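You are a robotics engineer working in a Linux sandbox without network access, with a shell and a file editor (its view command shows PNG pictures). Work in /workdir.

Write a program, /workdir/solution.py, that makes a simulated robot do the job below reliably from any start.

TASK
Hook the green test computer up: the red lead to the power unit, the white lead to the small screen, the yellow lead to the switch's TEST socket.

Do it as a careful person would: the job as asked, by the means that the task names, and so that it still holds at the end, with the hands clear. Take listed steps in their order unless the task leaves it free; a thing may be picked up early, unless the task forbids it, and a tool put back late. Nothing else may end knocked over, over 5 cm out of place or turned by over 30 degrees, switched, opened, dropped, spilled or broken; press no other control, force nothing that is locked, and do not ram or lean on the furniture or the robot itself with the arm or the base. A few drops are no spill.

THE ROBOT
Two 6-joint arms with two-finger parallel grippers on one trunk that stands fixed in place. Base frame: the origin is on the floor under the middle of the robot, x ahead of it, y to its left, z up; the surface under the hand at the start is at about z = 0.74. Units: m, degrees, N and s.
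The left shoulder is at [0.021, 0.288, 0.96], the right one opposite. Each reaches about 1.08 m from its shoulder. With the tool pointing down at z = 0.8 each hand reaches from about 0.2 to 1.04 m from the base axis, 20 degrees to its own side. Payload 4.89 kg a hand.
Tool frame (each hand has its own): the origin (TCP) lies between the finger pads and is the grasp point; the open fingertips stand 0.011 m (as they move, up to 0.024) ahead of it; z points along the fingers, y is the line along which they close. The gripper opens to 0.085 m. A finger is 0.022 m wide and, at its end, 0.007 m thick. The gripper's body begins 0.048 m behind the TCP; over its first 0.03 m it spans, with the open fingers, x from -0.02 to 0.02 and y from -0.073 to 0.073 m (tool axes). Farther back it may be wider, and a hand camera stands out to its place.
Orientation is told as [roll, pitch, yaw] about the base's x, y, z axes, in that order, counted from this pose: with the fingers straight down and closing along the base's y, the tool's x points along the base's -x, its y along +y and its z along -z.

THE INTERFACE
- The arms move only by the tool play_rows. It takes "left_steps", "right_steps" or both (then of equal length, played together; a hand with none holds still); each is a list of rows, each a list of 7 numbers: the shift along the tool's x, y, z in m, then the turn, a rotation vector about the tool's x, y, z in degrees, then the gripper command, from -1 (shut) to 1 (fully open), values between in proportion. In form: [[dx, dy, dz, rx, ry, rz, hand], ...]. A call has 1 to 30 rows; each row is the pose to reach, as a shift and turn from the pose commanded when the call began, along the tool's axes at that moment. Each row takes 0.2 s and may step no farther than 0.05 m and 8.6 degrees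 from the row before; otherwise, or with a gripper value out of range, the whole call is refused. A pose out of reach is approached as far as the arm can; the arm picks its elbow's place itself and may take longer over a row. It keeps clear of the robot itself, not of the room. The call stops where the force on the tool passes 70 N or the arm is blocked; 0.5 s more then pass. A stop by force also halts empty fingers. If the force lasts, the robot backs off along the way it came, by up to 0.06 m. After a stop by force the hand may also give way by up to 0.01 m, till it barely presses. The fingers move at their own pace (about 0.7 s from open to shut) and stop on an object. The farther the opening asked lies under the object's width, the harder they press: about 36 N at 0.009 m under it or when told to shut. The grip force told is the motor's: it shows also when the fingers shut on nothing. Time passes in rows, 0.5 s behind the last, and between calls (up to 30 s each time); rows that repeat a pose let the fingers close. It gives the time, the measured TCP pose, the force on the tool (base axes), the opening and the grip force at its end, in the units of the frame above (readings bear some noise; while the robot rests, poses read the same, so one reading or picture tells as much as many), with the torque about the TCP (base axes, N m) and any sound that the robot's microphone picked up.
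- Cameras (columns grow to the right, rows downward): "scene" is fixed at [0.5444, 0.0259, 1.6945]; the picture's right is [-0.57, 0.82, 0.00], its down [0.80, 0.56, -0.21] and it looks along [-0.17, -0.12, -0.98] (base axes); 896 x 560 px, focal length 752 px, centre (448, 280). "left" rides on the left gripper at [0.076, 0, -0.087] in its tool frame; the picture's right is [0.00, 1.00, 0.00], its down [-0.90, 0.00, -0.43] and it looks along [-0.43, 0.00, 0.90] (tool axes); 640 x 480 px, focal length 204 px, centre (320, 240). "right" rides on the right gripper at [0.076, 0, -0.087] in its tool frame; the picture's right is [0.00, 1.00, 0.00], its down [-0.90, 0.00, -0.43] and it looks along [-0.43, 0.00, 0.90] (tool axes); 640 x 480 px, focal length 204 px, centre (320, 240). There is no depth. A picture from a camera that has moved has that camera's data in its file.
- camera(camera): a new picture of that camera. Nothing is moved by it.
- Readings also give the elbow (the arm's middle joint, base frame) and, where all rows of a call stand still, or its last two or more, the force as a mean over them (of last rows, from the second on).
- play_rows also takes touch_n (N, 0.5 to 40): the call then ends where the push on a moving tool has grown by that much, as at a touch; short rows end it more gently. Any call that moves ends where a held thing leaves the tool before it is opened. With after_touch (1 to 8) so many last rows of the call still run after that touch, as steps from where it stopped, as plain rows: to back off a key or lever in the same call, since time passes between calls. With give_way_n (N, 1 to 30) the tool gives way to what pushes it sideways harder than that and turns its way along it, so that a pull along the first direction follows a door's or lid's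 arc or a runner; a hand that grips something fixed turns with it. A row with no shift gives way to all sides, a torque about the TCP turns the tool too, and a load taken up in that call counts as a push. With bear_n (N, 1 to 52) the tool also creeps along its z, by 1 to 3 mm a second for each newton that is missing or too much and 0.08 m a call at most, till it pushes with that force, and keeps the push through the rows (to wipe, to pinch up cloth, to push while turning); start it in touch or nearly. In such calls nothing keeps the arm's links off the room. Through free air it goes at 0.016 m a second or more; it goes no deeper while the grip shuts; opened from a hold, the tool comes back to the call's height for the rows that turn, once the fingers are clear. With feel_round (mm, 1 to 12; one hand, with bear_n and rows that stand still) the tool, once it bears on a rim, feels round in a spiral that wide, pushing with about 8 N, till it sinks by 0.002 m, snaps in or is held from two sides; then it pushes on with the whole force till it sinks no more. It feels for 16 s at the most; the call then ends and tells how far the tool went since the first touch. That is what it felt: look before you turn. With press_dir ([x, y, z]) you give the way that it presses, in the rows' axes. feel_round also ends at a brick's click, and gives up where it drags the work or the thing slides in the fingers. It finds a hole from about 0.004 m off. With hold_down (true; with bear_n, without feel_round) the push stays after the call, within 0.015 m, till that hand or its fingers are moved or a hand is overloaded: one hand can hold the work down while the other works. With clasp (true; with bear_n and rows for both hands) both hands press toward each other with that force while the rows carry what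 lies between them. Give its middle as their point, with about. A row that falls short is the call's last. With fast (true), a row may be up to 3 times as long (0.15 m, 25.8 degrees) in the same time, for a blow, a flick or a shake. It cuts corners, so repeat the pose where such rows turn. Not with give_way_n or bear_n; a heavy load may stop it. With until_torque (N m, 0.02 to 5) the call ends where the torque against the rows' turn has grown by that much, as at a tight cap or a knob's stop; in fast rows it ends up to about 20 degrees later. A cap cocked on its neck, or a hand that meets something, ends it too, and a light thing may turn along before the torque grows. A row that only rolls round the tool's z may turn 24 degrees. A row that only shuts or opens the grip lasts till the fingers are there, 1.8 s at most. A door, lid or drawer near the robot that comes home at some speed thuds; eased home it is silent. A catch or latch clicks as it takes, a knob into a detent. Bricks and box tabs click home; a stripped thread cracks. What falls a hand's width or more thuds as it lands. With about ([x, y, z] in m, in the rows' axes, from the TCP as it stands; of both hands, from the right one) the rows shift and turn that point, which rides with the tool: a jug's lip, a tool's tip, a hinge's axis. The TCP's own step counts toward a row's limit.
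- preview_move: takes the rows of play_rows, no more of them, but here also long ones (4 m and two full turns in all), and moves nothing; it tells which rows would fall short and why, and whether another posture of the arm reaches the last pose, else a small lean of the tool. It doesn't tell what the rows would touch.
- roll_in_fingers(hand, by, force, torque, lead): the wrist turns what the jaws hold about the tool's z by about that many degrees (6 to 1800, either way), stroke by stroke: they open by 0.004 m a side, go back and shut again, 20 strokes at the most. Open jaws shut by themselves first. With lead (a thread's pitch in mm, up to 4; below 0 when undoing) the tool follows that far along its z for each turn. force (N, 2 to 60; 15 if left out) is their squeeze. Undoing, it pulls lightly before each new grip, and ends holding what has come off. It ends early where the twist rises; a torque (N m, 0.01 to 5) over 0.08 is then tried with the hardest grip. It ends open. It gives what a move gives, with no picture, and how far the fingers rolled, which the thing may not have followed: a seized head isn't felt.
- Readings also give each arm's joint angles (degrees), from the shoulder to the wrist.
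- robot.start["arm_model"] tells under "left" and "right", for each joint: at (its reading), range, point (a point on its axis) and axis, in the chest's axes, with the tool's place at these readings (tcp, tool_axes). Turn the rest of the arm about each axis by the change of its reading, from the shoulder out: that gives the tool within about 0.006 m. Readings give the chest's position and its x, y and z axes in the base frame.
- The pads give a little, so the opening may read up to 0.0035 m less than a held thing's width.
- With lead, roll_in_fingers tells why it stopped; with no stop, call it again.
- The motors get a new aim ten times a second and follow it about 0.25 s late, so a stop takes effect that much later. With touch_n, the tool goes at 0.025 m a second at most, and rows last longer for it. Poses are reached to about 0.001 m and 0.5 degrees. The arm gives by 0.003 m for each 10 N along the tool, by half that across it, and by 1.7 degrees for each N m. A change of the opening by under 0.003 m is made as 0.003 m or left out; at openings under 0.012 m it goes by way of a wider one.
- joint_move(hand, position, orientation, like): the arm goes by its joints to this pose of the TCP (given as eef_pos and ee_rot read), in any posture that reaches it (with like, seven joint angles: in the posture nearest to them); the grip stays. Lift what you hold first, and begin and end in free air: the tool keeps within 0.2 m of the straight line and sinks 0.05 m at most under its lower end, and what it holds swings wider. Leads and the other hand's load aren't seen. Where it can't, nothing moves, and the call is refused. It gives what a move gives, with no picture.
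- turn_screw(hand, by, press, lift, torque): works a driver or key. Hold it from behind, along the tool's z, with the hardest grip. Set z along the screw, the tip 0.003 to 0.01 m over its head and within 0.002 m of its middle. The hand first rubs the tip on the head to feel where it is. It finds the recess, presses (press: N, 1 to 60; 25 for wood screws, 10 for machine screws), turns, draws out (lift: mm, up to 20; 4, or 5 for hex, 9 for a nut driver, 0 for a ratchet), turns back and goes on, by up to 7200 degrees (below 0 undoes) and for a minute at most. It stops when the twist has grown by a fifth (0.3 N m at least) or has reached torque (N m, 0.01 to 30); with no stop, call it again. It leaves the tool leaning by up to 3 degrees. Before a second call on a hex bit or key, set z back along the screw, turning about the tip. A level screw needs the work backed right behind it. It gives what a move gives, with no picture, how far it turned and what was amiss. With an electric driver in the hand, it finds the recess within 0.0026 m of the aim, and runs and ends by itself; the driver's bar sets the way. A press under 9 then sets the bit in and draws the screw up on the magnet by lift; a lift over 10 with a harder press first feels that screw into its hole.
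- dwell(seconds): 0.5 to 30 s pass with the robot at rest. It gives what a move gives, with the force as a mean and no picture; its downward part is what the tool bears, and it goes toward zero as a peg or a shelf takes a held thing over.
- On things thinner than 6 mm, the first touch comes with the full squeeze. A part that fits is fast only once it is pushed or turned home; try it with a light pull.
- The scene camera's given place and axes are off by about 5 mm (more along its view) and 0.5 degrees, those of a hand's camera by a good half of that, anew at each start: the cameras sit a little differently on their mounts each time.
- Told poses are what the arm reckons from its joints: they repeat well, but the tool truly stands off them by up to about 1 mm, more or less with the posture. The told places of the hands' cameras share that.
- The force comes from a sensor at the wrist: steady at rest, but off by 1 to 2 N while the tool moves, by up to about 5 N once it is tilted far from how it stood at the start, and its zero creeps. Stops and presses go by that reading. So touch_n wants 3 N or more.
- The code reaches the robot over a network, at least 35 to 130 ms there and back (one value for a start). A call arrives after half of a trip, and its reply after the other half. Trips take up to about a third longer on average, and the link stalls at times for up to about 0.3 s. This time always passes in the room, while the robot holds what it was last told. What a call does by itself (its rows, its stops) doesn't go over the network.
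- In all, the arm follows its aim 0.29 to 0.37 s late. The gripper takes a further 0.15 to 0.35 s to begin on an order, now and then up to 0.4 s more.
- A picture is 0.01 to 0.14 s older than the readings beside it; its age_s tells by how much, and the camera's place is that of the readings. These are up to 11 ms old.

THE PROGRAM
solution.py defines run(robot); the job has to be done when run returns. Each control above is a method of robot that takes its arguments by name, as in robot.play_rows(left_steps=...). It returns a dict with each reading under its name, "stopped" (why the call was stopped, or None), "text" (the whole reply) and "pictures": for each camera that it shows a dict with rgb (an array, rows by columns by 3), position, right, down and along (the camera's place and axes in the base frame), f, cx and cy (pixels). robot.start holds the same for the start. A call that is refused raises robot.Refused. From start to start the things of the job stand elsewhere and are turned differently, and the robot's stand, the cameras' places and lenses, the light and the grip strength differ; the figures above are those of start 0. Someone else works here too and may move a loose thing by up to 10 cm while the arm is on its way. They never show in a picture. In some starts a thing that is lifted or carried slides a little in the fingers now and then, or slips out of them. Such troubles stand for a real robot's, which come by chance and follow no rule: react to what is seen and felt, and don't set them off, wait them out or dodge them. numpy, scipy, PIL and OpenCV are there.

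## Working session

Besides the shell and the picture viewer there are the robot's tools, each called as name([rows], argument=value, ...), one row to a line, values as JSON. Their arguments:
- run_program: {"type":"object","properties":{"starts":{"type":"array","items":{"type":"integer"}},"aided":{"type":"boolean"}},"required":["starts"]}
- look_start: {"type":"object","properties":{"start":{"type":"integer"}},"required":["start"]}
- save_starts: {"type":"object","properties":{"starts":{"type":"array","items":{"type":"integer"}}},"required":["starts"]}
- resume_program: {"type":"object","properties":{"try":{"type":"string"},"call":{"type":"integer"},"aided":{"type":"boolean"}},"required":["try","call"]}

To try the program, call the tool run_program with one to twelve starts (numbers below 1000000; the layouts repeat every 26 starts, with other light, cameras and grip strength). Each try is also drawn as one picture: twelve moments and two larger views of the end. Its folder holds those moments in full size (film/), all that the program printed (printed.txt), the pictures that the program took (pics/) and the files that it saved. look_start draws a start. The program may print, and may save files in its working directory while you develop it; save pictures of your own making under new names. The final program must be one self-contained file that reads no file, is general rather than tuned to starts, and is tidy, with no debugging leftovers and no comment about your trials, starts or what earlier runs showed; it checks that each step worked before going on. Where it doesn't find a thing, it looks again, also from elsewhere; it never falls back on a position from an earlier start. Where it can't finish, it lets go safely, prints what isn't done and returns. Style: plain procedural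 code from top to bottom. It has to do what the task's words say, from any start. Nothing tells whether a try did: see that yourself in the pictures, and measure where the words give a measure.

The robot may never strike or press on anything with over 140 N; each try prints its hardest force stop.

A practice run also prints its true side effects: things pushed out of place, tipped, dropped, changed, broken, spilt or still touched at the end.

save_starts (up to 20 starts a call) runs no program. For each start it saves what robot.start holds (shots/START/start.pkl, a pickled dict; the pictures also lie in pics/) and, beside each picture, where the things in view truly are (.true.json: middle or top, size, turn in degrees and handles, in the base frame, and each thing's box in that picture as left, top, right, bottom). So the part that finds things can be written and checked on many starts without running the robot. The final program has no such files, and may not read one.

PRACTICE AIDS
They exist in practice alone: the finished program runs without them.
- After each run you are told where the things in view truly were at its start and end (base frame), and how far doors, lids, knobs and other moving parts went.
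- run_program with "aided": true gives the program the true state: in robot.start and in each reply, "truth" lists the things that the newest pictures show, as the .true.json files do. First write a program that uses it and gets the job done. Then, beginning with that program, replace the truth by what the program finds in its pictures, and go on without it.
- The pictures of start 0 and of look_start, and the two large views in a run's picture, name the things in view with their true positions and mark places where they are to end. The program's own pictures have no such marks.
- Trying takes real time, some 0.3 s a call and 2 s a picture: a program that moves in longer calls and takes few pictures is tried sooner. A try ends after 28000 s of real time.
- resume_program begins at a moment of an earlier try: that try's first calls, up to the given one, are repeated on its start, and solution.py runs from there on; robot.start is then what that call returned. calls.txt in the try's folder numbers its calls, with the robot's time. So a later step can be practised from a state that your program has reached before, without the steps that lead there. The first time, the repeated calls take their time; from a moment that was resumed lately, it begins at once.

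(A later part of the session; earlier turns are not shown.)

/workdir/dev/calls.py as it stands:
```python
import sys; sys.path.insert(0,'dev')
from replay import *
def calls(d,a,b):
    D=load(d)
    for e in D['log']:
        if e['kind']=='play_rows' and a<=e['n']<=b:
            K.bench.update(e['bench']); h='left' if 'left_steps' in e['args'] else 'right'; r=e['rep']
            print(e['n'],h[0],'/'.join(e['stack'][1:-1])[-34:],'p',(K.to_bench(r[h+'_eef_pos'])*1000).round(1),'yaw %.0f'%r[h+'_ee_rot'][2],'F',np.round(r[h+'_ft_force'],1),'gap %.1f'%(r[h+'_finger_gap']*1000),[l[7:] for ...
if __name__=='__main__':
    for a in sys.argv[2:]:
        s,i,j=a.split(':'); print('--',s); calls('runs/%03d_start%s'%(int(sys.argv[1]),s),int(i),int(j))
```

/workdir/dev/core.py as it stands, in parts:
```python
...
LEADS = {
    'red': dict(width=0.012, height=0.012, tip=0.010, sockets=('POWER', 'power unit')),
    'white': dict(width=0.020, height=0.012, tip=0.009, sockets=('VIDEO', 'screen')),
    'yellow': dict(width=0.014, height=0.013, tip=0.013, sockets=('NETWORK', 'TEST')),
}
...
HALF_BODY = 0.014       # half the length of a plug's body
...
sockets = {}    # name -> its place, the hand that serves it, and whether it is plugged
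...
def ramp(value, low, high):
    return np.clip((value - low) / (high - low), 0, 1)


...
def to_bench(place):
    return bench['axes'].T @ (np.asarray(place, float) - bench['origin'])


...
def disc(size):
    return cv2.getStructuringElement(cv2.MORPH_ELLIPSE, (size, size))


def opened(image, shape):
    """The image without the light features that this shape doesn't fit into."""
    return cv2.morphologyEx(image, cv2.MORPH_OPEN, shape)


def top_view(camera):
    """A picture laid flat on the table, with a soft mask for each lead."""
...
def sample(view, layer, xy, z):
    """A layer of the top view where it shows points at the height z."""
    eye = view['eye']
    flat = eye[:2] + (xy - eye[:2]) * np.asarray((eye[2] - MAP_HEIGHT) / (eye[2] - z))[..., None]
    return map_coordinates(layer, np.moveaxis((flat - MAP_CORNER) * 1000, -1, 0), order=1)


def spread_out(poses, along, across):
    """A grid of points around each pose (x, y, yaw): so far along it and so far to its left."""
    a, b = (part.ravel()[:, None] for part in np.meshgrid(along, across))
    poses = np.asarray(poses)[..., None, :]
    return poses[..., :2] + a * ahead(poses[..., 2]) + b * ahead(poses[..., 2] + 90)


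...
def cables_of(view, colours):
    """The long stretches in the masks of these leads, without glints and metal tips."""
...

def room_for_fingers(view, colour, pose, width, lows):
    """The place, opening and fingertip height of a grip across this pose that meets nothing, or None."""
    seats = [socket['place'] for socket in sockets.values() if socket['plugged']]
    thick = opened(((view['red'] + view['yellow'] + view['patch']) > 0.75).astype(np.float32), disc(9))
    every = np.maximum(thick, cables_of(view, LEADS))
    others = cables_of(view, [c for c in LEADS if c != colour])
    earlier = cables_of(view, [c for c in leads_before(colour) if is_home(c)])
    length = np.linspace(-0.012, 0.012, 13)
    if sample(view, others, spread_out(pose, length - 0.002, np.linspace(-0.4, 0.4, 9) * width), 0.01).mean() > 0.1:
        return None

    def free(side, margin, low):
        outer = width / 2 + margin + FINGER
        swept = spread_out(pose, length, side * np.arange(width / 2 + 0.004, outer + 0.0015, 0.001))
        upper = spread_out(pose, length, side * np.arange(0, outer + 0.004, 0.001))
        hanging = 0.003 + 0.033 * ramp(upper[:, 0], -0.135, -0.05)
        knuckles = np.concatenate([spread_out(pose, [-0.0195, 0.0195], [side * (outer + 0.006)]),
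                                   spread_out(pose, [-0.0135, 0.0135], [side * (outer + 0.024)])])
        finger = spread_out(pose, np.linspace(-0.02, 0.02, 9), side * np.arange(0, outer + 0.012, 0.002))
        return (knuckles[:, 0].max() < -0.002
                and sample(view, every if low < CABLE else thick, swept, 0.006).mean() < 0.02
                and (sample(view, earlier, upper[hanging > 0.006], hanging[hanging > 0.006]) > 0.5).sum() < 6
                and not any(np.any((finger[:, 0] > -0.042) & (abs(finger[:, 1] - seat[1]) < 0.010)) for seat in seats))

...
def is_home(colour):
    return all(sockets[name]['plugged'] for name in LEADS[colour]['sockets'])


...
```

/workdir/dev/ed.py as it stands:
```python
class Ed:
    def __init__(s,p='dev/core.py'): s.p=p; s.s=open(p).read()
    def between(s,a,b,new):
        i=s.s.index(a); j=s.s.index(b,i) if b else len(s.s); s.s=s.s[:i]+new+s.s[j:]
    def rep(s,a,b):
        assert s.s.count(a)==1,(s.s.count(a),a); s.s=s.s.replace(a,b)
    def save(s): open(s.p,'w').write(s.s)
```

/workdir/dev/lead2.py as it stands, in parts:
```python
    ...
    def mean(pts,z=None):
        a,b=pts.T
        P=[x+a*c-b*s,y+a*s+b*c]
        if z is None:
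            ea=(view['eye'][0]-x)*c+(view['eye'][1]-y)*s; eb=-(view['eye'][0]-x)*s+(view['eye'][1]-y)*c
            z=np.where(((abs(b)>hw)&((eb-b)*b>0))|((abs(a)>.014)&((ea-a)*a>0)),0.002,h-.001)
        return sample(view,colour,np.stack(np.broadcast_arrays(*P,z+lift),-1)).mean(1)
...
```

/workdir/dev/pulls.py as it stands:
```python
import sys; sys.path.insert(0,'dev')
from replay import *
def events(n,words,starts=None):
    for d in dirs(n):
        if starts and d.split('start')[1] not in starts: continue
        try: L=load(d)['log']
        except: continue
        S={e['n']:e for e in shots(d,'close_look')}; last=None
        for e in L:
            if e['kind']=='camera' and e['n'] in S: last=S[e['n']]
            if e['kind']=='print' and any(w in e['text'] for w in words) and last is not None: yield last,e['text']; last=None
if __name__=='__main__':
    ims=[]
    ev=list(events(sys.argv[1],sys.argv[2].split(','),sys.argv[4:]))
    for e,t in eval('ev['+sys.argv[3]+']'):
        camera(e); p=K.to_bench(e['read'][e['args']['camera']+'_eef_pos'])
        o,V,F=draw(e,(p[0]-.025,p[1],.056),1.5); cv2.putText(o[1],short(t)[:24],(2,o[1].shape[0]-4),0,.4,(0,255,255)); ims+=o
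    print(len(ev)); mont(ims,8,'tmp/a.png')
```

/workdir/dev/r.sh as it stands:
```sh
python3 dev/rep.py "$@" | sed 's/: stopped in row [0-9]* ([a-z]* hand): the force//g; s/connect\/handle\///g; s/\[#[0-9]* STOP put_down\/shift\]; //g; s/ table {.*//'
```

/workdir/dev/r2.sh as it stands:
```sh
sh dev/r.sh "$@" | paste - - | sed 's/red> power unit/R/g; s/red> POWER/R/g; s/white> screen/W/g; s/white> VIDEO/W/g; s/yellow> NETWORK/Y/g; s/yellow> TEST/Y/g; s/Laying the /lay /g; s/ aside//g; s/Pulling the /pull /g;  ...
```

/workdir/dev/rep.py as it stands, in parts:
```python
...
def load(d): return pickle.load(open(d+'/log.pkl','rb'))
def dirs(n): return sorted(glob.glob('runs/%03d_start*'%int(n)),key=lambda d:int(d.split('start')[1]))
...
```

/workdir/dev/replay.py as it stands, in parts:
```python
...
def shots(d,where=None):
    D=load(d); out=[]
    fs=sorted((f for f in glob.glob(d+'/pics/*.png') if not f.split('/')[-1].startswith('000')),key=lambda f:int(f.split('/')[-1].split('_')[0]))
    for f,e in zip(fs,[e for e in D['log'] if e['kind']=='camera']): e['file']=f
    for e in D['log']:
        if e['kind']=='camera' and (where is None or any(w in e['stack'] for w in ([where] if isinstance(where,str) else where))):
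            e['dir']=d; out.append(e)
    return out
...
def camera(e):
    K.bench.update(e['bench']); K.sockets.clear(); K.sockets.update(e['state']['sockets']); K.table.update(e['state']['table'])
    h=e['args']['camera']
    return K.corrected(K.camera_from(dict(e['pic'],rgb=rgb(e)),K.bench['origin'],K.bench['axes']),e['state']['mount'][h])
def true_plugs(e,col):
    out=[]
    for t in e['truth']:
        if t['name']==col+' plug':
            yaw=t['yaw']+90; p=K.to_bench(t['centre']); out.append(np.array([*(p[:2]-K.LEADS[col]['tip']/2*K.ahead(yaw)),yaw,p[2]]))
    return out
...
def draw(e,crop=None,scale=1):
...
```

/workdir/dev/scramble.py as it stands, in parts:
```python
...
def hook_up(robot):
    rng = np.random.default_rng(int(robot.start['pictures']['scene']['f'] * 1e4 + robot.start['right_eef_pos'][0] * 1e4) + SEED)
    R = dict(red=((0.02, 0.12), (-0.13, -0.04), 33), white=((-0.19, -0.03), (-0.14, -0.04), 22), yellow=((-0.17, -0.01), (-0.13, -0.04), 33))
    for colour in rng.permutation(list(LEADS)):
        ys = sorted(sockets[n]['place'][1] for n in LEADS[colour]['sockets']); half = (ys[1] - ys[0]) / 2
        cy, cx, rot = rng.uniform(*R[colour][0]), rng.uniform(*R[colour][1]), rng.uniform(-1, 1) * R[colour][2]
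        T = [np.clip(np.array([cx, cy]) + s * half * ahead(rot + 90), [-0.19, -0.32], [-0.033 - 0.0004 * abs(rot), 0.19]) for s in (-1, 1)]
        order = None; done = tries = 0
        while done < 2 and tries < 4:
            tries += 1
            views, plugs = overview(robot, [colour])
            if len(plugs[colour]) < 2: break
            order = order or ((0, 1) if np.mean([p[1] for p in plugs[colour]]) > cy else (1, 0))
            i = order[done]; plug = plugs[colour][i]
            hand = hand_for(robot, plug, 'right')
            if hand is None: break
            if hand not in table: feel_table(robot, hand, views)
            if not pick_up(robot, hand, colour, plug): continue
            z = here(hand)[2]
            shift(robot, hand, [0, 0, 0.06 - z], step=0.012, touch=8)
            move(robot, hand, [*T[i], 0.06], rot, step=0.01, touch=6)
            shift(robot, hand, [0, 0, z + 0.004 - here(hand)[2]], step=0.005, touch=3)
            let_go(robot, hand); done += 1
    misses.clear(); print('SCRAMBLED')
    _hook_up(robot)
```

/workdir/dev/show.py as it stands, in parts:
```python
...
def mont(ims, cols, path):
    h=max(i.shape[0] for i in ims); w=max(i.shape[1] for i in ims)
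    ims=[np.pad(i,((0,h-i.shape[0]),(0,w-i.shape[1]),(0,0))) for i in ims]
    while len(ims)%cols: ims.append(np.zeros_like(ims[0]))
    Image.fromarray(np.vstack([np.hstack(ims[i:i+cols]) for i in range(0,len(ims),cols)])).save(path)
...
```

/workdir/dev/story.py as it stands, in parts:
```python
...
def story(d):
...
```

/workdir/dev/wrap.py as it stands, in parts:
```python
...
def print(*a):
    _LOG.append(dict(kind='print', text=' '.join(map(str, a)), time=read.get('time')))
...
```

run_program(starts=[214,215,217,220,221,222,226,227,229,230,231,233], aided=true)

```text
start 214: the program ran to its end; ended at 688 s after 439 calls; force stops 0; side effects: none; picture: runs/018_start214/film.png
truly, at the start (base frame, m): red lead middle [0.607, 0.056, 0.743]; red plug middle [0.706, 0.063, 0.746], turned -116.0 degrees; red plug middle [0.661, -0.027, 0.746], turned -116.0 degrees; white lead middle [0.553, -0.193, 0.743]; white plug middle [0.684, -0.07, 0.746], turned -100.0 degrees; white plug middle [0.635, -0.353, 0.746], turned -100.0 degrees; yellow lead middle [0.649, -0.151, 0.743]; yellow plug middle [0.737, -0.145, 0.746], turned -115.0 degrees; yellow plug middle [0.7, -0.223, 0.746], turned -115.0 degrees; red tray middle [0.67, 0.285, 0.753], turned -90.0 degrees; yellow clamp bar middle [0.56, 0.35, 0.745], turned -88.0 degrees; pencil middle [0.885, 0.255, 0.744], turned 8.0 degrees; battery unit case middle [0.665, 0.46, 0.765], turned -90.0 degrees
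truly, at the end (base frame, m): red lead middle [0.671, 0.04, 0.767]; red plug middle [0.756, 0.09, 0.776], turned -90.0 degrees; red plug middle [0.756, -0.01, 0.776], turned -90.0 degrees; white lead middle [0.649, -0.205, 0.755]; white plug middle [0.755, -0.062, 0.776], turned -90.0 degrees; white plug middle [0.755, -0.35, 0.776], turned -90.0 degrees; yellow lead middle [0.68, -0.156, 0.769]; yellow plug middle [0.757, -0.114, 0.776], turned -90.0 degrees; yellow plug middle [0.756, -0.2, 0.776], turned -90.0 degrees; yellow clamp bar middle [0.56, 0.35, 0.745], turned -88.0 degrees; red tray middle [0.67, 0.285, 0.753], turned -90.0 degrees
6 plugged; []

start 215: the program ran to its end; ended at 733 s after 546 calls; force stops 1, the hardest at 70 N; side effects: none; picture: runs/018_start215/film.png
truly, at the start (base frame, m): red lead middle [0.726, -0.05, 0.743]; red plug middle [0.79, 0.026, 0.746], turned -70.0 degrees; red plug middle [0.824, -0.068, 0.746], turned -70.0 degrees; white lead middle [0.611, -0.251, 0.74]; white plug middle [0.67, -0.081, 0.746], turned -73.0 degrees; white plug middle [0.757, -0.356, 0.746], turned -73.0 degrees; yellow lead middle [0.754, -0.258, 0.743]; yellow plug middle [0.837, -0.227, 0.746], turned -98.0 degrees; yellow plug middle [0.825, -0.312, 0.746], turned -98.0 degrees; yellow clamp bar middle [0.66, 0.3, 0.745], turned -88.0 degrees; red tray middle [0.77, 0.235, 0.753], turned -90.0 degrees
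truly, at the end (base frame, m): red lead middle [0.775, -0.02, 0.779]; red plug middle [0.856, 0.04, 0.776], turned 90.0 degrees; red plug middle [0.855, -0.06, 0.776], turned 90.0 degrees; white lead middle [0.666, -0.308, 0.751]; white plug middle [0.674, -0.164, 0.752], turned -91.0 degrees; white plug middle [0.855, -0.4, 0.776], turned -90.0 degrees; yellow lead middle [0.725, -0.231, 0.743]; yellow plug middle [0.793, -0.171, 0.746], turned -75.0 degrees; yellow plug middle [0.808, -0.257, 0.746], turned -78.0 degrees; yellow clamp bar middle [0.66, 0.3, 0.745], turned -88.0 degrees; battery unit case middle [0.765, 0.41, 0.765], turned -90.0 degrees; red tray middle [0.77, 0.235, 0.753], turned -90.0 degrees
3 plugged; ['Cannot finish: the white lead would not go in']

start 217: the program ran to its end; ended at 1141 s after 903 calls; force stops 0; side effects: none; picture: runs/018_start217/film.png
truly, at the start (base frame, m): red lead middle [0.637, 0.054, 0.743]; red plug middle [0.735, 0.049, 0.746], turned -123.0 degrees; red plug middle [0.68, -0.035, 0.746], turned -123.0 degrees; white lead middle [0.645, -0.267, 0.743]; white plug middle [0.763, -0.131, 0.746], turned -94.0 degrees; white plug middle [0.743, -0.418, 0.746], turned -94.0 degrees; yellow lead middle [0.705, -0.187, 0.743]; yellow plug middle [0.793, -0.19, 0.746], turned -121.0 degrees; yellow plug middle [0.749, -0.263, 0.746], turned -121.0 degrees; yellow clamp bar middle [0.61, 0.3, 0.745], turned -88.0 degrees; red tray middle [0.72, 0.235, 0.753], turned -90.0 degrees
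truly, at the end (base frame, m): red lead middle [0.72, -0.01, 0.766]; red plug middle [0.805, 0.04, 0.776], turned -90.0 degrees; red plug middle [0.806, -0.06, 0.776], turned -90.0 degrees; white lead middle [0.663, -0.264, 0.748]; white plug middle [0.73, -0.125, 0.746], turned -99.0 degrees; white plug middle [0.805, -0.4, 0.775], turned -90.0 degrees; yellow lead middle [0.658, -0.158, 0.747]; yellow plug middle [0.74, -0.126, 0.758], turned -99.0 degrees; yellow plug middle [0.727, -0.219, 0.746], turned -105.0 degrees; yellow clamp bar middle [0.61, 0.3, 0.745], turned -88.0 degrees; battery unit case middle [0.715, 0.41, 0.765], turned -90.0 degrees; red tray middle [0.72, 0.235, 0.753], turned -90.0 degrees
3 plugged; ['Cannot finish: the white lead would not go in']

start 220: the program ran to its end; ended at 699 s after 521 calls; force stops 0; side effects: none; picture: runs/018_start220/film.png
truly, at the start (base frame, m): red lead middle [0.65, -0.029, 0.743]; red plug middle [0.705, 0.053, 0.746], turned -64.0 degrees; red plug middle [0.749, -0.037, 0.746], turned -64.0 degrees; white lead middle [0.7, -0.227, 0.743]; white plug middle [0.806, -0.082, 0.746], turned -87.0 degrees; white plug middle [0.813, -0.368, 0.746], turned -90.0 degrees; yellow lead middle [0.711, -0.179, 0.743]; yellow plug middle [0.792, -0.139, 0.746], turned -92.0 degrees; yellow plug middle [0.785, -0.224, 0.746], turned -92.0 degrees; yellow clamp bar middle [0.66, 0.35, 0.745], turned -88.0 degrees; red tray middle [0.77, 0.285, 0.753], turned -90.0 degrees; battery unit case middle [0.765, 0.46, 0.765], turned -90.0 degrees; blue battery middle [0.662, 0.505, 0.749], turned -2.0 degrees
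truly, at the end (base frame, m): red lead middle [0.771, 0.04, 0.764]; red plug middle [0.855, 0.09, 0.775], turned -90.0 degrees; red plug middle [0.856, -0.01, 0.776], turned -90.0 degrees; white lead middle [0.704, -0.207, 0.75]; white plug middle [0.744, -0.077, 0.746], turned -90.0 degrees; white plug middle [0.855, -0.349, 0.776], turned -92.0 degrees; yellow lead middle [0.651, -0.109, 0.745]; yellow plug middle [0.722, -0.058, 0.746], turned -84.0 degrees; yellow plug middle [0.733, -0.136, 0.747], turned -79.0 degrees; yellow clamp bar middle [0.66, 0.35, 0.745], turned -88.0 degrees; battery unit case middle [0.765, 0.46, 0.765], turned -90.0 degrees; red tray middle [0.77, 0.285, 0.753], turned -90.0 degrees
3 plugged; ['Cannot finish: the white lead would not go in']

start 221: the program ran to its end; ended at 847 s after 564 calls; force stops 0; side effects: none; picture: runs/018_start221/film.png
truly, at the start (base frame, m): red lead middle [0.71, 0.057, 0.743]; red plug middle [0.798, 0.101, 0.746], turned -93.0 degrees; red plug middle [0.792, 0.002, 0.746], turned -93.0 degrees; white lead middle [0.64, -0.151, 0.742]; white plug middle [0.79, -0.051, 0.746], turned -109.0 degrees; white plug middle [0.695, -0.323, 0.746], turned -109.0 degrees; yellow lead middle [0.701, -0.165, 0.743]; yellow plug middle [0.787, -0.144, 0.746], turned -105.0 degrees; yellow plug middle [0.764, -0.227, 0.746], turned -105.0 degrees; red tray middle [0.77, 0.285, 0.753], turned -90.0 degrees; yellow clamp bar middle [0.66, 0.35, 0.745], turned -88.0 degrees; battery unit case middle [0.765, 0.46, 0.765], turned -90.0 degrees; blue battery middle [0.662, 0.505, 0.749], turned -2.0 degrees; pencil middle [0.985, 0.255, 0.744], turned 8.0 degrees; parts bin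 middle [0.99, 0.4, 0.802], turned -90.0 degrees; insulating tape middle [0.895, 0.54, 0.749], turned -90.0 degrees
truly, at the end (base frame, m): red lead middle [0.771, 0.04, 0.767]; red plug middle [0.855, 0.09, 0.776], turned -90.0 degrees; red plug middle [0.855, -0.01, 0.776], turned -90.0 degrees; white lead middle [0.749, -0.205, 0.755]; white plug middle [0.855, -0.062, 0.776], turned -90.0 degrees; white plug middle [0.855, -0.35, 0.776], turned -90.0 degrees; yellow lead middle [0.78, -0.157, 0.768]; yellow plug middle [0.856, -0.114, 0.776], turned -90.0 degrees; yellow plug middle [0.857, -0.2, 0.776], turned -90.0 degrees; yellow clamp bar middle [0.66, 0.35, 0.745], turned -88.0 degrees; battery unit case middle [0.765, 0.46, 0.765], turned -90.0 degrees; red tray middle [0.77, 0.285, 0.753], turned -90.0 degrees
6 plugged; []

start 222: the program ran to its end; ended at 573 s after 470 calls; force stops 0; side effects: none; picture: runs/018_start222/film.png
truly, at the start (base frame, m): red lead middle [0.646, -0.045, 0.743]; red plug middle [0.739, -0.012, 0.746], turned -101.0 degrees; red plug middle [0.72, -0.111, 0.746], turned -101.0 degrees; white lead middle [0.621, -0.321, 0.743]; white plug middle [0.722, -0.172, 0.746], turned -87.0 degrees; white plug middle [0.736, -0.46, 0.746], turned -87.0 degrees; yellow lead middle [0.675, -0.267, 0.743]; yellow plug middle [0.749, -0.218, 0.746], turned -86.0 degrees; yellow plug middle [0.755, -0.304, 0.746], turned -86.0 degrees; yellow clamp bar middle [0.61, 0.25, 0.745], turned -88.0 degrees; red tray middle [0.72, 0.185, 0.753], turned -90.0 degrees; battery unit case middle [0.715, 0.36, 0.765], turned -90.0 degrees
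truly, at the end (base frame, m): red lead middle [0.72, -0.06, 0.767]; red plug middle [0.805, -0.01, 0.776], turned -90.0 degrees; red plug middle [0.805, -0.11, 0.776], turned -90.0 degrees; white lead middle [0.657, -0.321, 0.749]; white plug middle [0.722, -0.172, 0.746], turned -87.0 degrees; white plug middle [0.805, -0.45, 0.776], turned -90.0 degrees; yellow lead middle [0.68, -0.219, 0.748]; yellow plug middle [0.757, -0.17, 0.752], turned -83.0 degrees; yellow plug middle [0.756, -0.251, 0.746], turned -80.0 degrees; yellow clamp bar middle [0.61, 0.25, 0.745], turned -88.0 degrees; battery unit case middle [0.715, 0.36, 0.765], turned -90.0 degrees; red tray middle [0.72, 0.185, 0.753], turned -90.0 degrees
3 plugged; ['Cannot finish: the white lead would not go in']

start 226: the program ran to its end; ended at 635 s after 440 calls; force stops 0; side effects: none; picture: runs/018_start226/film.png
truly, at the start (base frame, m): red lead middle [0.556, -0.057, 0.743]; red plug middle [0.654, -0.046, 0.746], turned -113.0 degrees; red plug middle [0.614, -0.137, 0.746], turned -113.0 degrees; white lead middle [0.598, -0.321, 0.743]; white plug middle [0.684, -0.163, 0.746], turned -82.0 degrees; white plug middle [0.726, -0.448, 0.746], turned -82.0 degrees; yellow lead middle [0.624, -0.265, 0.743]; yellow plug middle [0.689, -0.205, 0.746], turned -77.0 degrees; yellow plug middle [0.709, -0.288, 0.746], turned -77.0 degrees; red tray middle [0.67, 0.185, 0.753], turned -90.0 degrees; yellow clamp bar middle [0.56, 0.25, 0.745], turned -88.0 degrees; pencil middle [0.885, 0.155, 0.744], turned 8.0 degrees; battery unit case middle [0.665, 0.36, 0.765], turned -90.0 degrees; parts bin middle [0.89, 0.3, 0.802], turned -90.0 degrees; blue battery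 middle [0.562, 0.405, 0.749], turned -2.0 degrees
truly, at the end (base frame, m): red lead middle [0.671, -0.06, 0.767]; red plug middle [0.755, -0.01, 0.776], turned -90.0 degrees; red plug middle [0.756, -0.11, 0.776], turned -90.0 degrees; white lead middle [0.649, -0.305, 0.753]; white plug middle [0.755, -0.162, 0.775], turned -90.0 degrees; white plug middle [0.755, -0.45, 0.775], turned -90.0 degrees; yellow lead middle [0.68, -0.257, 0.77]; yellow plug middle [0.757, -0.214, 0.776], turned -90.0 degrees; yellow plug middle [0.756, -0.3, 0.776], turned -90.0 degrees; yellow clamp bar middle [0.56, 0.25, 0.745], turned -88.0 degrees; battery unit case middle [0.665, 0.36, 0.765], turned -90.0 degrees; red tray middle [0.67, 0.185, 0.753], turned -90.0 degrees
6 plugged; []

start 227: the program ran to its end; ended at 861 s after 610 calls; force stops 0; side effects: none; picture: runs/018_start227/film.png
truly, at the start (base frame, m): red lead middle [0.681, -0.012, 0.743]; red plug middle [0.756, 0.052, 0.746], turned -80.0 degrees; red plug middle [0.773, -0.046, 0.746], turned -80.0 degrees; white lead middle [0.643, -0.221, 0.743]; white plug middle [0.773, -0.097, 0.746], turned -100.0 degrees; white plug middle [0.726, -0.381, 0.746], turned -99.0 degrees; yellow lead middle [0.718, -0.234, 0.743]; yellow plug middle [0.801, -0.204, 0.746], turned -100.0 degrees; yellow plug middle [0.786, -0.289, 0.746], turned -100.0 degrees; red tray middle [0.77, 0.235, 0.753], turned -90.0 degrees; yellow clamp bar middle [0.66, 0.3, 0.745], turned -88.0 degrees; battery unit case middle [0.765, 0.41, 0.765], turned -90.0 degrees; blue battery middle [0.662, 0.455, 0.749], turned -2.0 degrees; pencil middle [0.985, 0.205, 0.744], turned 8.0 degrees; parts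 bin middle [0.99, 0.35, 0.802], turned -90.0 degrees; insulating tape middle [0.895, 0.49, 0.749], turned -90.0 degrees
truly, at the end (base frame, m): red lead middle [0.829, -0.048, 0.799]; red plug middle [0.855, 0.039, 0.776], turned -87.0 degrees; red plug middle [0.855, -0.06, 0.777], turned -89.0 degrees; white lead middle [0.748, -0.258, 0.756]; white plug middle [0.854, -0.112, 0.776], turned -90.0 degrees; white plug middle [0.855, -0.4, 0.776], turned -90.0 degrees; yellow lead middle [0.78, -0.207, 0.769]; yellow plug middle [0.857, -0.164, 0.776], turned -90.0 degrees; yellow plug middle [0.857, -0.25, 0.776], turned -90.0 degrees; yellow clamp bar middle [0.66, 0.3, 0.745], turned -88.0 degrees; battery unit case middle [0.765, 0.41, 0.765], turned -90.0 degrees; red tray middle [0.77, 0.235, 0.753], turned -90.0 degrees
6 plugged; []

start 229: the program ran to its end; ended at 637 s after 456 calls; force stops 0; side effects: none; picture: runs/018_start229/film.png
truly, at the start (base frame, m): red lead middle [0.712, 0.081, 0.743]; red plug middle [0.806, 0.11, 0.746], turned -103.0 degrees; red plug middle [0.784, 0.012, 0.746], turned -103.0 degrees; white lead middle [0.66, -0.234, 0.743]; white plug middle [0.735, -0.07, 0.746], turned -78.0 degrees; white plug middle [0.796, -0.351, 0.746], turned -78.0 degrees; yellow lead middle [0.695, -0.189, 0.743]; yellow plug middle [0.75, -0.12, 0.746], turned -68.0 degrees; yellow plug middle [0.782, -0.2, 0.746], turned -68.0 degrees; yellow clamp bar middle [0.66, 0.35, 0.745], turned -88.0 degrees; red tray middle [0.77, 0.285, 0.753], turned -90.0 degrees
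truly, at the end (base frame, m): red lead middle [0.77, 0.04, 0.766]; red plug middle [0.854, 0.09, 0.776], turned -90.0 degrees; red plug middle [0.855, -0.01, 0.776], turned -90.0 degrees; white lead middle [0.749, -0.205, 0.755]; white plug middle [0.855, -0.062, 0.776], turned -90.0 degrees; white plug middle [0.855, -0.35, 0.776], turned -90.0 degrees; yellow lead middle [0.78, -0.157, 0.77]; yellow plug middle [0.857, -0.114, 0.776], turned -90.0 degrees; yellow plug middle [0.857, -0.2, 0.776], turned -90.0 degrees; yellow clamp bar middle [0.66, 0.35, 0.745], turned -88.0 degrees; battery unit case middle [0.765, 0.46, 0.765], turned -90.0 degrees; red tray middle [0.77, 0.285, 0.753], turned -90.0 degrees
6 plugged; []

start 230: the program ran to its end; ended at 695 s after 458 calls; force stops 0; side effects: none; picture: runs/018_start230/film.png
truly, at the start (base frame, m): red lead middle [0.686, 0.069, 0.743]; red plug middle [0.782, 0.093, 0.746], turned -106.0 degrees; red plug middle [0.754, -0.003, 0.746], turned -106.0 degrees; white lead middle [0.648, -0.226, 0.743]; white plug middle [0.706, -0.056, 0.746], turned -72.0 degrees; white plug middle [0.795, -0.33, 0.746], turned -72.0 degrees; yellow lead middle [0.692, -0.214, 0.743]; yellow plug middle [0.752, -0.148, 0.746], turned -72.0 degrees; yellow plug middle [0.779, -0.23, 0.746], turned -72.0 degrees; red tray middle [0.72, 0.285, 0.753], turned -90.0 degrees; yellow clamp bar middle [0.61, 0.35, 0.745], turned -88.0 degrees
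truly, at the end (base frame, m): red lead middle [0.721, 0.04, 0.767]; red plug middle [0.805, 0.09, 0.776], turned -90.0 degrees; red plug middle [0.806, -0.01, 0.776], turned -90.0 degrees; white lead middle [0.699, -0.205, 0.755]; white plug middle [0.805, -0.062, 0.776], turned -90.0 degrees; white plug middle [0.805, -0.35, 0.776], turned -90.0 degrees; yellow lead middle [0.73, -0.157, 0.77]; yellow plug middle [0.807, -0.114, 0.776], turned -90.0 degrees; yellow plug middle [0.807, -0.2, 0.776], turned -90.0 degrees; yellow clamp bar middle [0.61, 0.35, 0.745], turned -88.0 degrees; battery unit case middle [0.715, 0.46, 0.765], turned -90.0 degrees; red tray middle [0.72, 0.285, 0.753], turned -90.0 degrees
6 plugged; []

start 231: the program ran to its end; ended at 649 s after 451 calls; force stops 0; side effects: none; picture: runs/018_start231/film.png
truly, at the start (base frame, m): red lead middle [0.623, 0.032, 0.743]; red plug middle [0.692, 0.101, 0.746], turned -75.0 degrees; red plug middle [0.718, 0.005, 0.746], turned -75.0 degrees; white lead middle [0.553, -0.182, 0.743]; white plug middle [0.679, -0.054, 0.746], turned -98.0 degrees; white plug middle [0.642, -0.339, 0.746], turned -97.0 degrees; yellow lead middle [0.585, -0.113, 0.743]; yellow plug middle [0.673, -0.101, 0.746], turned -112.0 degrees; yellow plug middle [0.641, -0.181, 0.746], turned -112.0 degrees; red tray middle [0.67, 0.285, 0.753], turned -90.0 degrees; yellow clamp bar middle [0.56, 0.35, 0.745], turned -88.0 degrees; battery unit case middle [0.665, 0.46, 0.765], turned -90.0 degrees; pencil middle [0.885, 0.255, 0.744], turned 8.0 degrees; blue battery middle [0.562, 0.505, 0.749], turned -2.0 degrees
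truly, at the end (base frame, m): red lead middle [0.67, 0.04, 0.767]; red plug middle [0.755, 0.09, 0.776], turned -90.0 degrees; red plug middle [0.756, -0.01, 0.776], turned -90.0 degrees; white lead middle [0.649, -0.205, 0.755]; white plug middle [0.755, -0.062, 0.776], turned -90.0 degrees; white plug middle [0.755, -0.35, 0.776], turned -90.0 degrees; yellow lead middle [0.68, -0.157, 0.768]; yellow plug middle [0.757, -0.114, 0.776], turned -90.0 degrees; yellow plug middle [0.757, -0.2, 0.776], turned -90.0 degrees; yellow clamp bar middle [0.56, 0.35, 0.745], turned -88.0 degrees; red tray middle [0.67, 0.285, 0.753], turned -90.0 degrees
6 plugged; []

start 233: the program ran to its end; ended at 627 s after 442 calls; force stops 0; side effects: none; picture: runs/018_start233/film.png
truly, at the start (base frame, m): red lead middle [0.683, 0.012, 0.743]; red plug middle [0.76, 0.075, 0.746], turned -81.0 degrees; red plug middle [0.776, -0.024, 0.746], turned -81.0 degrees; white lead middle [0.631, -0.169, 0.742]; white plug middle [0.778, -0.065, 0.746], turned -108.0 degrees; white plug middle [0.69, -0.339, 0.746], turned -108.0 degrees; yellow lead middle [0.716, -0.221, 0.743]; yellow plug middle [0.759, -0.144, 0.746], turned -59.0 degrees; yellow plug middle [0.804, -0.218, 0.746], turned -59.0 degrees; yellow clamp bar middle [0.66, 0.35, 0.745], turned -88.0 degrees; red tray middle [0.77, 0.285, 0.753], turned -90.0 degrees; battery unit case middle [0.765, 0.46, 0.765], turned -90.0 degrees; blue battery middle [0.662, 0.505, 0.749], turned -2.0 degrees; pencil middle [0.985, 0.255, 0.744], turned 8.0 degrees; parts bin middle [0.99, 0.4, 0.802], turned -90.0 degrees
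truly, at the end (base frame, m): red lead middle [0.771, 0.04, 0.767]; red plug middle [0.855, 0.09, 0.776], turned -90.0 degrees; red plug middle [0.856, -0.01, 0.776], turned -90.0 degrees; white lead middle [0.749, -0.206, 0.756]; white plug middle [0.855, -0.062, 0.776], turned -90.0 degrees; white plug middle [0.855, -0.35, 0.776], turned -90.0 degrees; yellow lead middle [0.78, -0.157, 0.769]; yellow plug middle [0.857, -0.114, 0.776], turned -90.0 degrees; yellow plug middle [0.857, -0.2, 0.776], turned -90.0 degrees; yellow clamp bar middle [0.66, 0.35, 0.745], turned -88.0 degrees; battery unit case middle [0.765, 0.46, 0.765], turned -90.0 degrees; red tray middle [0.77, 0.285, 0.753], turned -90.0 degrees
6 plugged; []
```

```bash
cd /workdir && sh dev/r2.sh 18 | sed 's/\t.*SCRAMBLED;//' | cut -c1-700
```

```text
214 (L6) t=688 pics 63 lay yellow; [#197 STOP hook_up/put_down/shift]; lay yellow; R; R; W; W; Y; Y
215 (L7) t=733 pics 93 R; R; W; fingers did not get the white; fingers did not get the white; pull white; fingers did not get the white; pull white; fingers did not get the white; pull white; white is not where it was seen; white is not to be seen; Cannot finish: the white lead would not go in; Not done: the white lead is not in the socket VIDEO; Not done: the yellow lead is not in the socket NETWORK; Not done: the yellow lead is not in the socket TEST
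217 (L9) t=1141 pics 216 pull yellow; [#256 STOP hook_up/pick_up/pull_cable/pinch/move]; pull yellow; [#296 STOP hook_up/pick_up/pull_cable/pinch/move]; pull yellow; [#336 STOP hook_up/pick_up/pull_cable/pinch/move]; lay red; pull yellow; lay red; pull yellow; [#513 STOP hook_up/pick_up/pull_cable/pinch/move]; lay red; fingers did not get the yellow; lay red; pull yellow; [#686 STOP hook_up/pick_up/pull_cable/pinch/move]; R; R; W; white is not to be seen; white is not to be seen; white is not to be seen; Cannot finish: the white lead would not go in; Not done: the white lead is not in the socket VIDEO; Not done: the yellow lead is not in the socket NETWORK; Not done: the yellow lead is not i
220 (L12) t=699 pics 84 lay white; R; R; W; pull white; pull white; [#363 STOP hook_up/pick_up/pull_cable/pinch/move]; pull white; [#399 STOP hook_up/pick_up/pinch/move]; fingers did not get the white; [#414 STOP hook_up/pick_up/pinch/move]; fingers did not get the white; [#429 STOP hook_up/pick_up/pinch/move]; fingers did not get the white; [#444 STOP hook_up/pick_up/pinch/move]; fingers did not get the white; [#459 STOP hook_up/pick_up/pinch/move]; fingers did not get the white; [#474 STOP hook_up/pick_up/pinch/move]; fingers did not get the white; [#489 STOP hook_up/pick_up/pinch/move]; fingers did not get the white; [#504 STOP hook_up/pick_up/pinch/move]; fingers did not get the white; [
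221 (L13) t=847 pics 75 red did not go home: power unit; [#277 STOP hook_up/put_down/shift ]; lay white; pull yellow; lay yellow; R; R; W; W; Y; Y
222 (L14) t=573 pics 111 R; R; white is not where it was seen; W; white is not where it was seen; white is not to be seen; white is not where it was seen; white is not to be seen; white is not where it was seen; white is not to be seen; Cannot finish: the white lead would not go in; Not done: the white lead is not in the socket VIDEO; Not done: the yellow lead is not in the socket NETWORK; Not done: the yellow lead is not in the socket TEST
226 (L18) t=635 pics 63 lay yellow; lay yellow; [#218 STOP hook_up/put_down/shift]; R; R; W; W; Y; Y
227 (L19) t=861 pics 86 R; pull red; [#229 STOP hook_up/pick_up/pull_cable/pinch/move]; pull red; pull red; [#266 STOP hook_up/pick_up/pull_cable/pinch/move]; pull red; pull red; [#303 STOP hook_up/pick_up/pull_cable/pinch/move]; pull red; [#339 STOP hook_up/pick_up/pinch/move]; fingers did not get the red; pull red; [#355 STOP hook_up/pick_up/pull_cable/pinch/move]; pull red; R; W; white did not go home: VIDEO; W; Y; Y
229 (L21) t=636 pics 78 R; pull red; R; W; W; Y; Y
230 (L22) t=695 pics 66 lay yellow; R; R; W; pull white; W; Y; Y
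231 (L23) t=648 pics 72 lay red; R; [#268 STOP hook_up/pick_up/pinch/move]; R; W; W; Y; Y
233 (L25) t=627 pics 63 lay white; R; R; pull white; W; W; Y; Y
```

```bash
cd /workdir && python3 - <<'E'
import sys; sys.path.insert(0,'dev')
from ed import Ed
e=Ed('dev/story.py')
e.rep("    for e in D['log']:\n","    L=D['log']; k=[i for i,e in enumerate(L) if e.get('text')=='SCRAMBLED']\n    for e in L[k[0]+1 if k else 0:]:\n")
e.save()
E
sed -i 's/s\/connect\\\/handle\\\/\/\/g;/s\/connect\\\/handle\\\/\/\/g; s\/hook_up\\\/\/\/g;/' dev/r.sh; python3 dev/story.py 18 215:"[0,2,3,4,7,9]" 217:"[0,6,-1]" 220:"[0,4,-1]" 222:"[0,-1]" 227:"[0,1,-4,-1]"; python3 - <<'E'
import sys; sys.path.insert(0,'dev')
from replay import *
for e in load('runs/018_start215')['log']:
    if e['kind']=='play_rows' and e['rep']['stopped'] and 'as was asked' not in e['rep']['stopped']: print(e['n'],e['stack'],e['rep']['stopped'])
E
```

```text
163 ['hook_up', 'pick_up', 'pull_cable', 'pinch', 'set_gap', 'play'] stopped in row 4 (right hand): the force on the tool passed its limit at 70 N (the readings are from after the stop); the commanded pose is now the measured one
```

View /workdir/tmp/a.png

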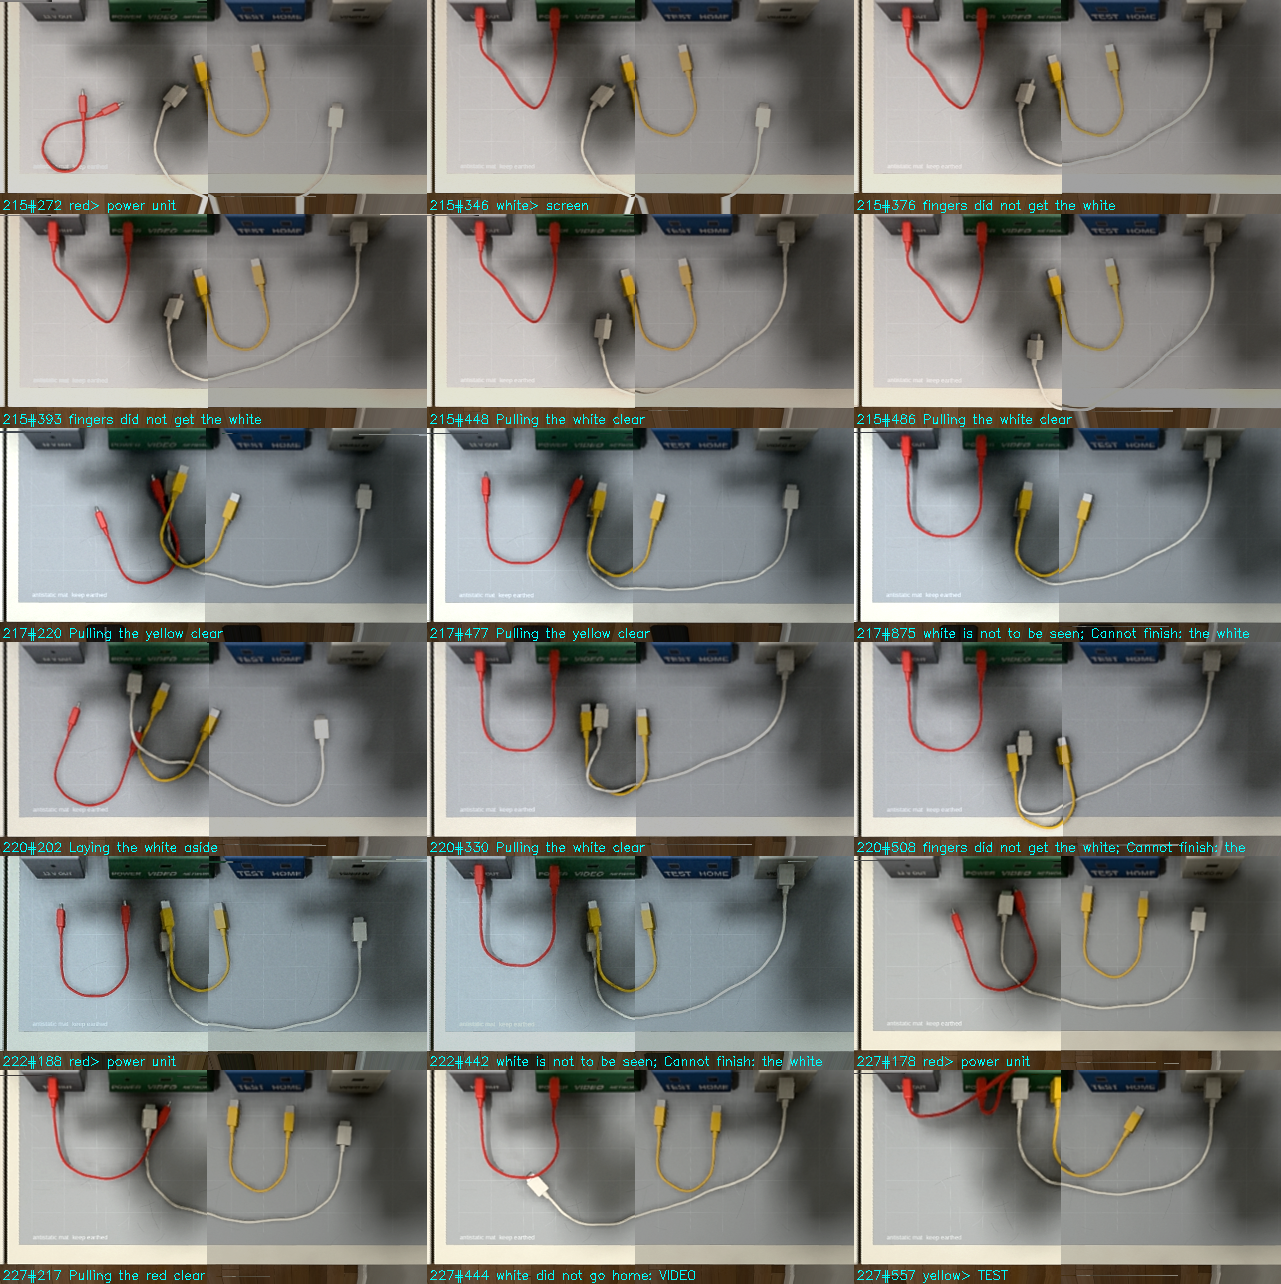

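```bash
cd /workdir && python3 dev/calls.py 18 215:158:166 227:446:470 | cut -c1-120; python3 dev/story.py 18 220:"[1,2,3,5,6,7]" 227:"[-5,-3,-2]"; cp tmp/a.png tmp/b.png; python3 dev/pulls.py 18 Pulling,"not go" 0:30 215 >/dev/null; python3 - <<'E'
from PIL import Image
a,b=Image.open('/workdir/tmp/b.png'),Image.open('/workdir/tmp/a.png'); c=Image.new('RGB',(max(a.width,b.width),a.height+168)); c.paste(a); c.paste(b,(0,a.height)); c.save('/workdir/tmp/a.png')
E
```

```text
-- 215
161 r pick_up/pull_cable/pinch/move p [-113.8   18.7   89.9] yaw 8 F [0.3 0.1 0.4] gap 18.8  
162 r pick_up/pull_cable/pinch/move p [-113.5   18.8   26.3] yaw 8 F [-0.4  0.6  3.6] gap 18.8  
163 r pick_up/pull_cable/pinch/set_gap p [-112.7   19.    27.5] yaw 8 F [-3.8 -4.4  1.5] gap 3.3   after the stop); the 
164 r pick_up/pull_cable/shift p [-148.3   14.4   30.6] yaw 8 F [-3.5 -6.  -0.1] gap 2.6  
165 r pick_up/pull_cable/set_gap p [-147.4   14.5   29.8] yaw 8 F [-0.1  0.6  1. ] gap 13.9  
166 r pick_up/pull_cable/shift p [-140.5   14.8   43.5] yaw 8 F [-0.2  0.3 -0.3] gap 13.9  
-- 227
446 r ect/overview/<genexpr>/travel/move p [ -69.9 -210.   200.5] yaw 0 F [ 0.6 -0.1 -1.6] gap 85.2  
451 r dle/pick_up/close_look/travel/move p [-146.    74.3   90.4] yaw 45 F [ 0.9 -0.8 -0.8] gap 85.2  
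454 r /connect/handle/pick_up/pinch/move p [-144.6   72.6   90.5] yaw 42 F [ 0.3  0.2 -1.2] gap 34.3  
455 r /connect/handle/pick_up/pinch/move p [-145.8   72.5   25.2] yaw 42 F [ 0.3 -0.1 -0.5] gap 34.3  
456 r nnect/handle/pick_up/pinch/set_gap p [-145.8   72.5   25.1] yaw 42 F [ 0.3  0.  -0.5] gap 20.1  
457 r /handle/push_home/carry/rise/shift p [-145.4   72.6   90. ] yaw 42 F [ 0.   0.  -1.2] gap 20.1  
458 r onnect/handle/push_home/carry/move p [-32.8   1.   88.6] yaw -0 F [-1.4  3.4 -2.3] gap 20.1  
459 r onnect/handle/push_home/carry/move p [-32.6  -0.6  55. ] yaw -0 F [-0.9  1.5 -0.3] gap 20.1  
460 r k_up/connect/handle/push_home/move p [-27.7   0.1  54.6] yaw -0 F [-1.1  1.2 -0.5] gap 20.1  
461 r ct/handle/push_home/press_in/shift p [-26.   -0.1  55. ] yaw -0 F [-1.7  0.9 -0.6] gap 20.1  
462 r ct/handle/push_home/press_in/shift p [-24.9  -0.1  55. ] yaw -0 F [-4.5  1.9 -0.1] gap 20.1  
463 r ct/handle/push_home/press_in/shift p [-23.7  -0.   55.2] yaw -0 F [-7.7  1.6  1. ] gap 20.1  
464 r ct/handle/push_home/press_in/shift p [-22.5  -0.   55.3] yaw -0 F [-10.6   0.9   1.6] gap 20.1  
465 r ct/handle/push_home/press_in/shift p [-22.    0.2  55.1] yaw -0 F [-13.6   0.6   1.9] gap 20.1  
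466 r ct/handle/push_home/press_in/shift p [-20.8   0.1  55.3] yaw -0 F [-17.9  -0.4   2.2] gap 20.1  
467 r ct/handle/push_home/press_in/shift p [-19.4   0.2  55.2] yaw -0 F [-20.2  -1.    4. ] gap 20.1  
468 r ct/handle/push_home/press_in/shift p [-19.1   0.3  55.2] yaw -0 F [-24.7  -1.8   4.5] gap 20.1  
469 r dle/push_home/press_in/pitch_about p [-19.7   0.4  54. ] yaw -0 F [-24.4  -1.    3.2] gap 20.1  
470 r dle/push_home/press_in/pitch_about p [-20.5   0.4  52.9] yaw -0 F [-24.1  -2.1   5.4] gap 20.1  
```

View /workdir/tmp/a.png

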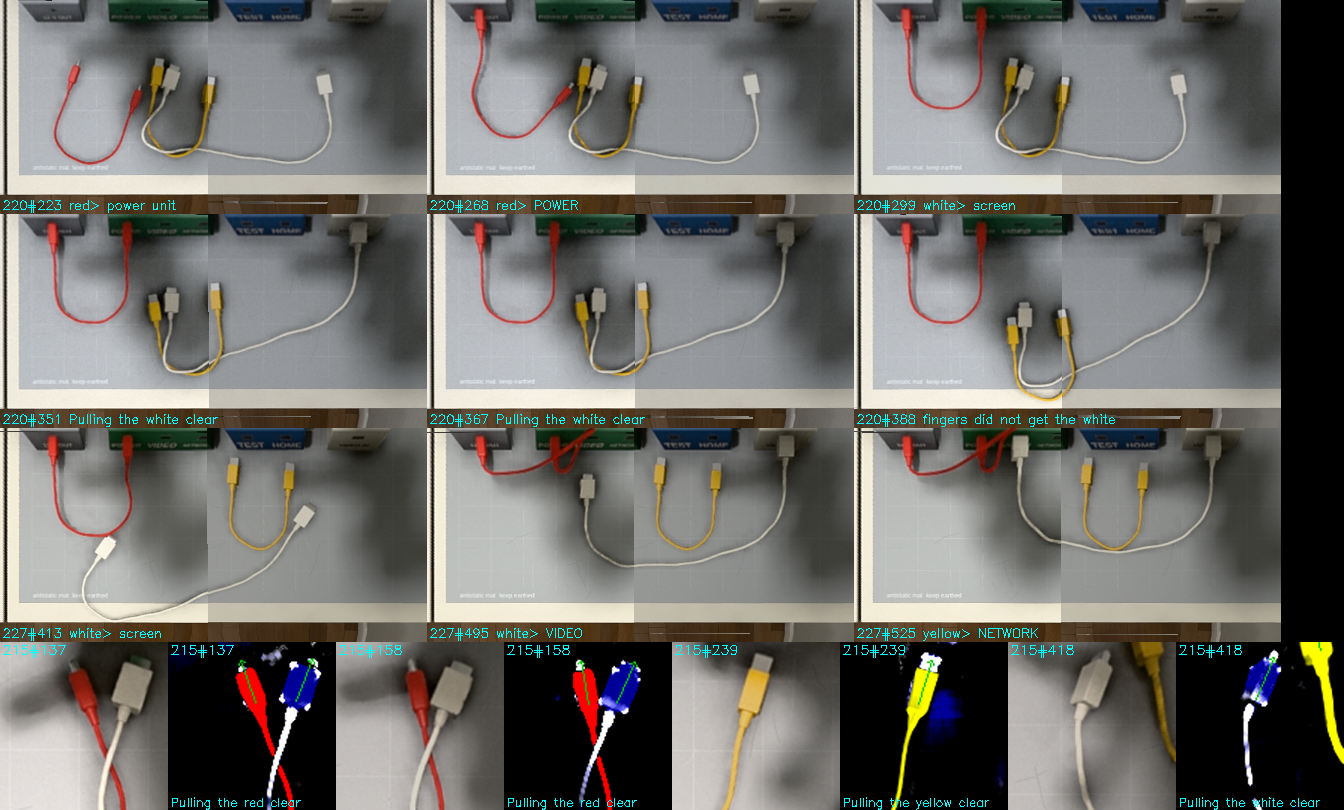

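```bash
cd /workdir && python3 - <<'E'
import sys,glob,itertools; sys.path.insert(0,'dev')
import numpy as np, re
from replay import *
# least distance between plugs of different leads in the given layouts
out=[]
for n in (12,13,14):
  for d in dirs(n):
    S=shots(d,'overview')
    if not S: continue
    camera(S[0]); P={}
    for e in S[:2]:
        for c in K.LEADS:
            for p in true_plugs(e,c): P[(c,round(p[1],2))]=p
    out.append((int(d.split('start')[1])%26,round(1000*min(np.linalg.norm(P[a][:2]-P[b][:2]) for a,b in itertools.combinations(P,2) if a[0]!=b[0]))))
print(sorted(v for _,v in set(out)))
from ed import Ed
e=Ed()
e.rep('''def room_for_fingers(view, colour, pose, width, lows):
    """The place, opening and fingertip height of a grip across this pose that meets nothing, or None."""
    seats = [socket['place'] for socket in sockets.values() if socket['plugged']]
    thick = opened(((view['red'] + view['yellow'] + view['patch']) > 0.75).astype(np.float32), disc(9))
''','''def hanging_height(points):
    """About how high a plugged lead hangs at these points."""
    return 0.003 + 0.033 * ramp(points[:, 0], -0.135, -0.05)


def bodies_in(view):
    """A mask of what is thicker than a cable."""
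    return opened(((view['red'] + view['yellow'] + view['patch']) > 0.75).astype(np.float32), disc(9))


def nose_is_caught(view, colour, plug):
    """Whether another lead passes over the front of a plug, so that lifting the plug would take it along."""
    nose = spread_out(plug, np.arange(0.008, HALF_BODY + LEADS[colour]['tip'] + 0.001, 0.001), [-0.003, 0.0, 0.003])
    return any((sample(view, cables_of(view, [other]), nose, hanging_height(nose) if is_home(other) else 0.01) > 0.5).sum() > 5
               for other in LEADS if other != colour)


def freer_side(view, plug):
    """1 if less lies on a plug's left than on its right, else -1."""
    things = 3 * bodies_in(view) + cables_of(view, LEADS)
    beside = np.arange(0.013, 0.05, 0.002)
    left, right = (np.mean(sample(view, things, spread_out(plug, np.arange(-0.02, 0.021, 0.002), side * beside), 0.008)
                           .reshape(len(beside), -1).mean(1) / beside ** 2) for side in (1, -1))
    return 1 if left < right else -1


def room_for_fingers(view, colour, pose, width, lows):
    """The place, opening and fingertip height of a grip across this pose that meets nothing, or None."""
    seats = [socket['place'] for socket in sockets.values() if socket['plugged']]
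    thick = bodies_in(view)
''')
e.rep("hanging = 0.003 + 0.033 * ramp(upper[:, 0], -0.135, -0.05)","hanging = hanging_height(upper)")
e.save()
E
cat > dev/nose.py <<'E'
import sys; sys.path.insert(0,'dev')
from replay import *
ims=[]; N=0
for n in sys.argv[1:]:
  for d in dirs(n):
    for e in shots(d,'close_look'):
        cam=camera(e); V=K.top_view(cam); p=K.to_bench(e['read'][e['args']['camera']+'_eef_pos'])
        # which lead is under the hand
        m={c:K.sample(V,V['patch' if c=='white' else c],K.spread_out([*p[:2],0],[-.003,0,.003],[-.002,.002]),.01).mean() for c in ('red','yellow')}
        c=max(m,key=m.get); c=c if m[c]>.5 else 'white'
        plug=np.array([*p[:2],e['read'][e['args']['camera']+'_ee_rot'][2]]); N+=1
        if K.nose_is_caught(V,c,plug):
            im=draw(e,(p[0],p[1],.05),1.5)[0][0]; cv2.putText(im,c,(2,145),0,.4,(0,255,255)); ims.append(im)
print(N,len(ims)); mont(ims[:27],9,'tmp/a.png')
E
time python3 dev/nose.py 16 17 18
```

```text
[39, 44, 45, 46, 47, 49, 50, 52, 52, 53, 53, 55, 57, 58, 59, 61, 63, 63, 66, 69, 73, 73, 73, 79, 80, 100]
371 7
real	0m40.821s
user	0m42.167s
sys	0m0.797s
```

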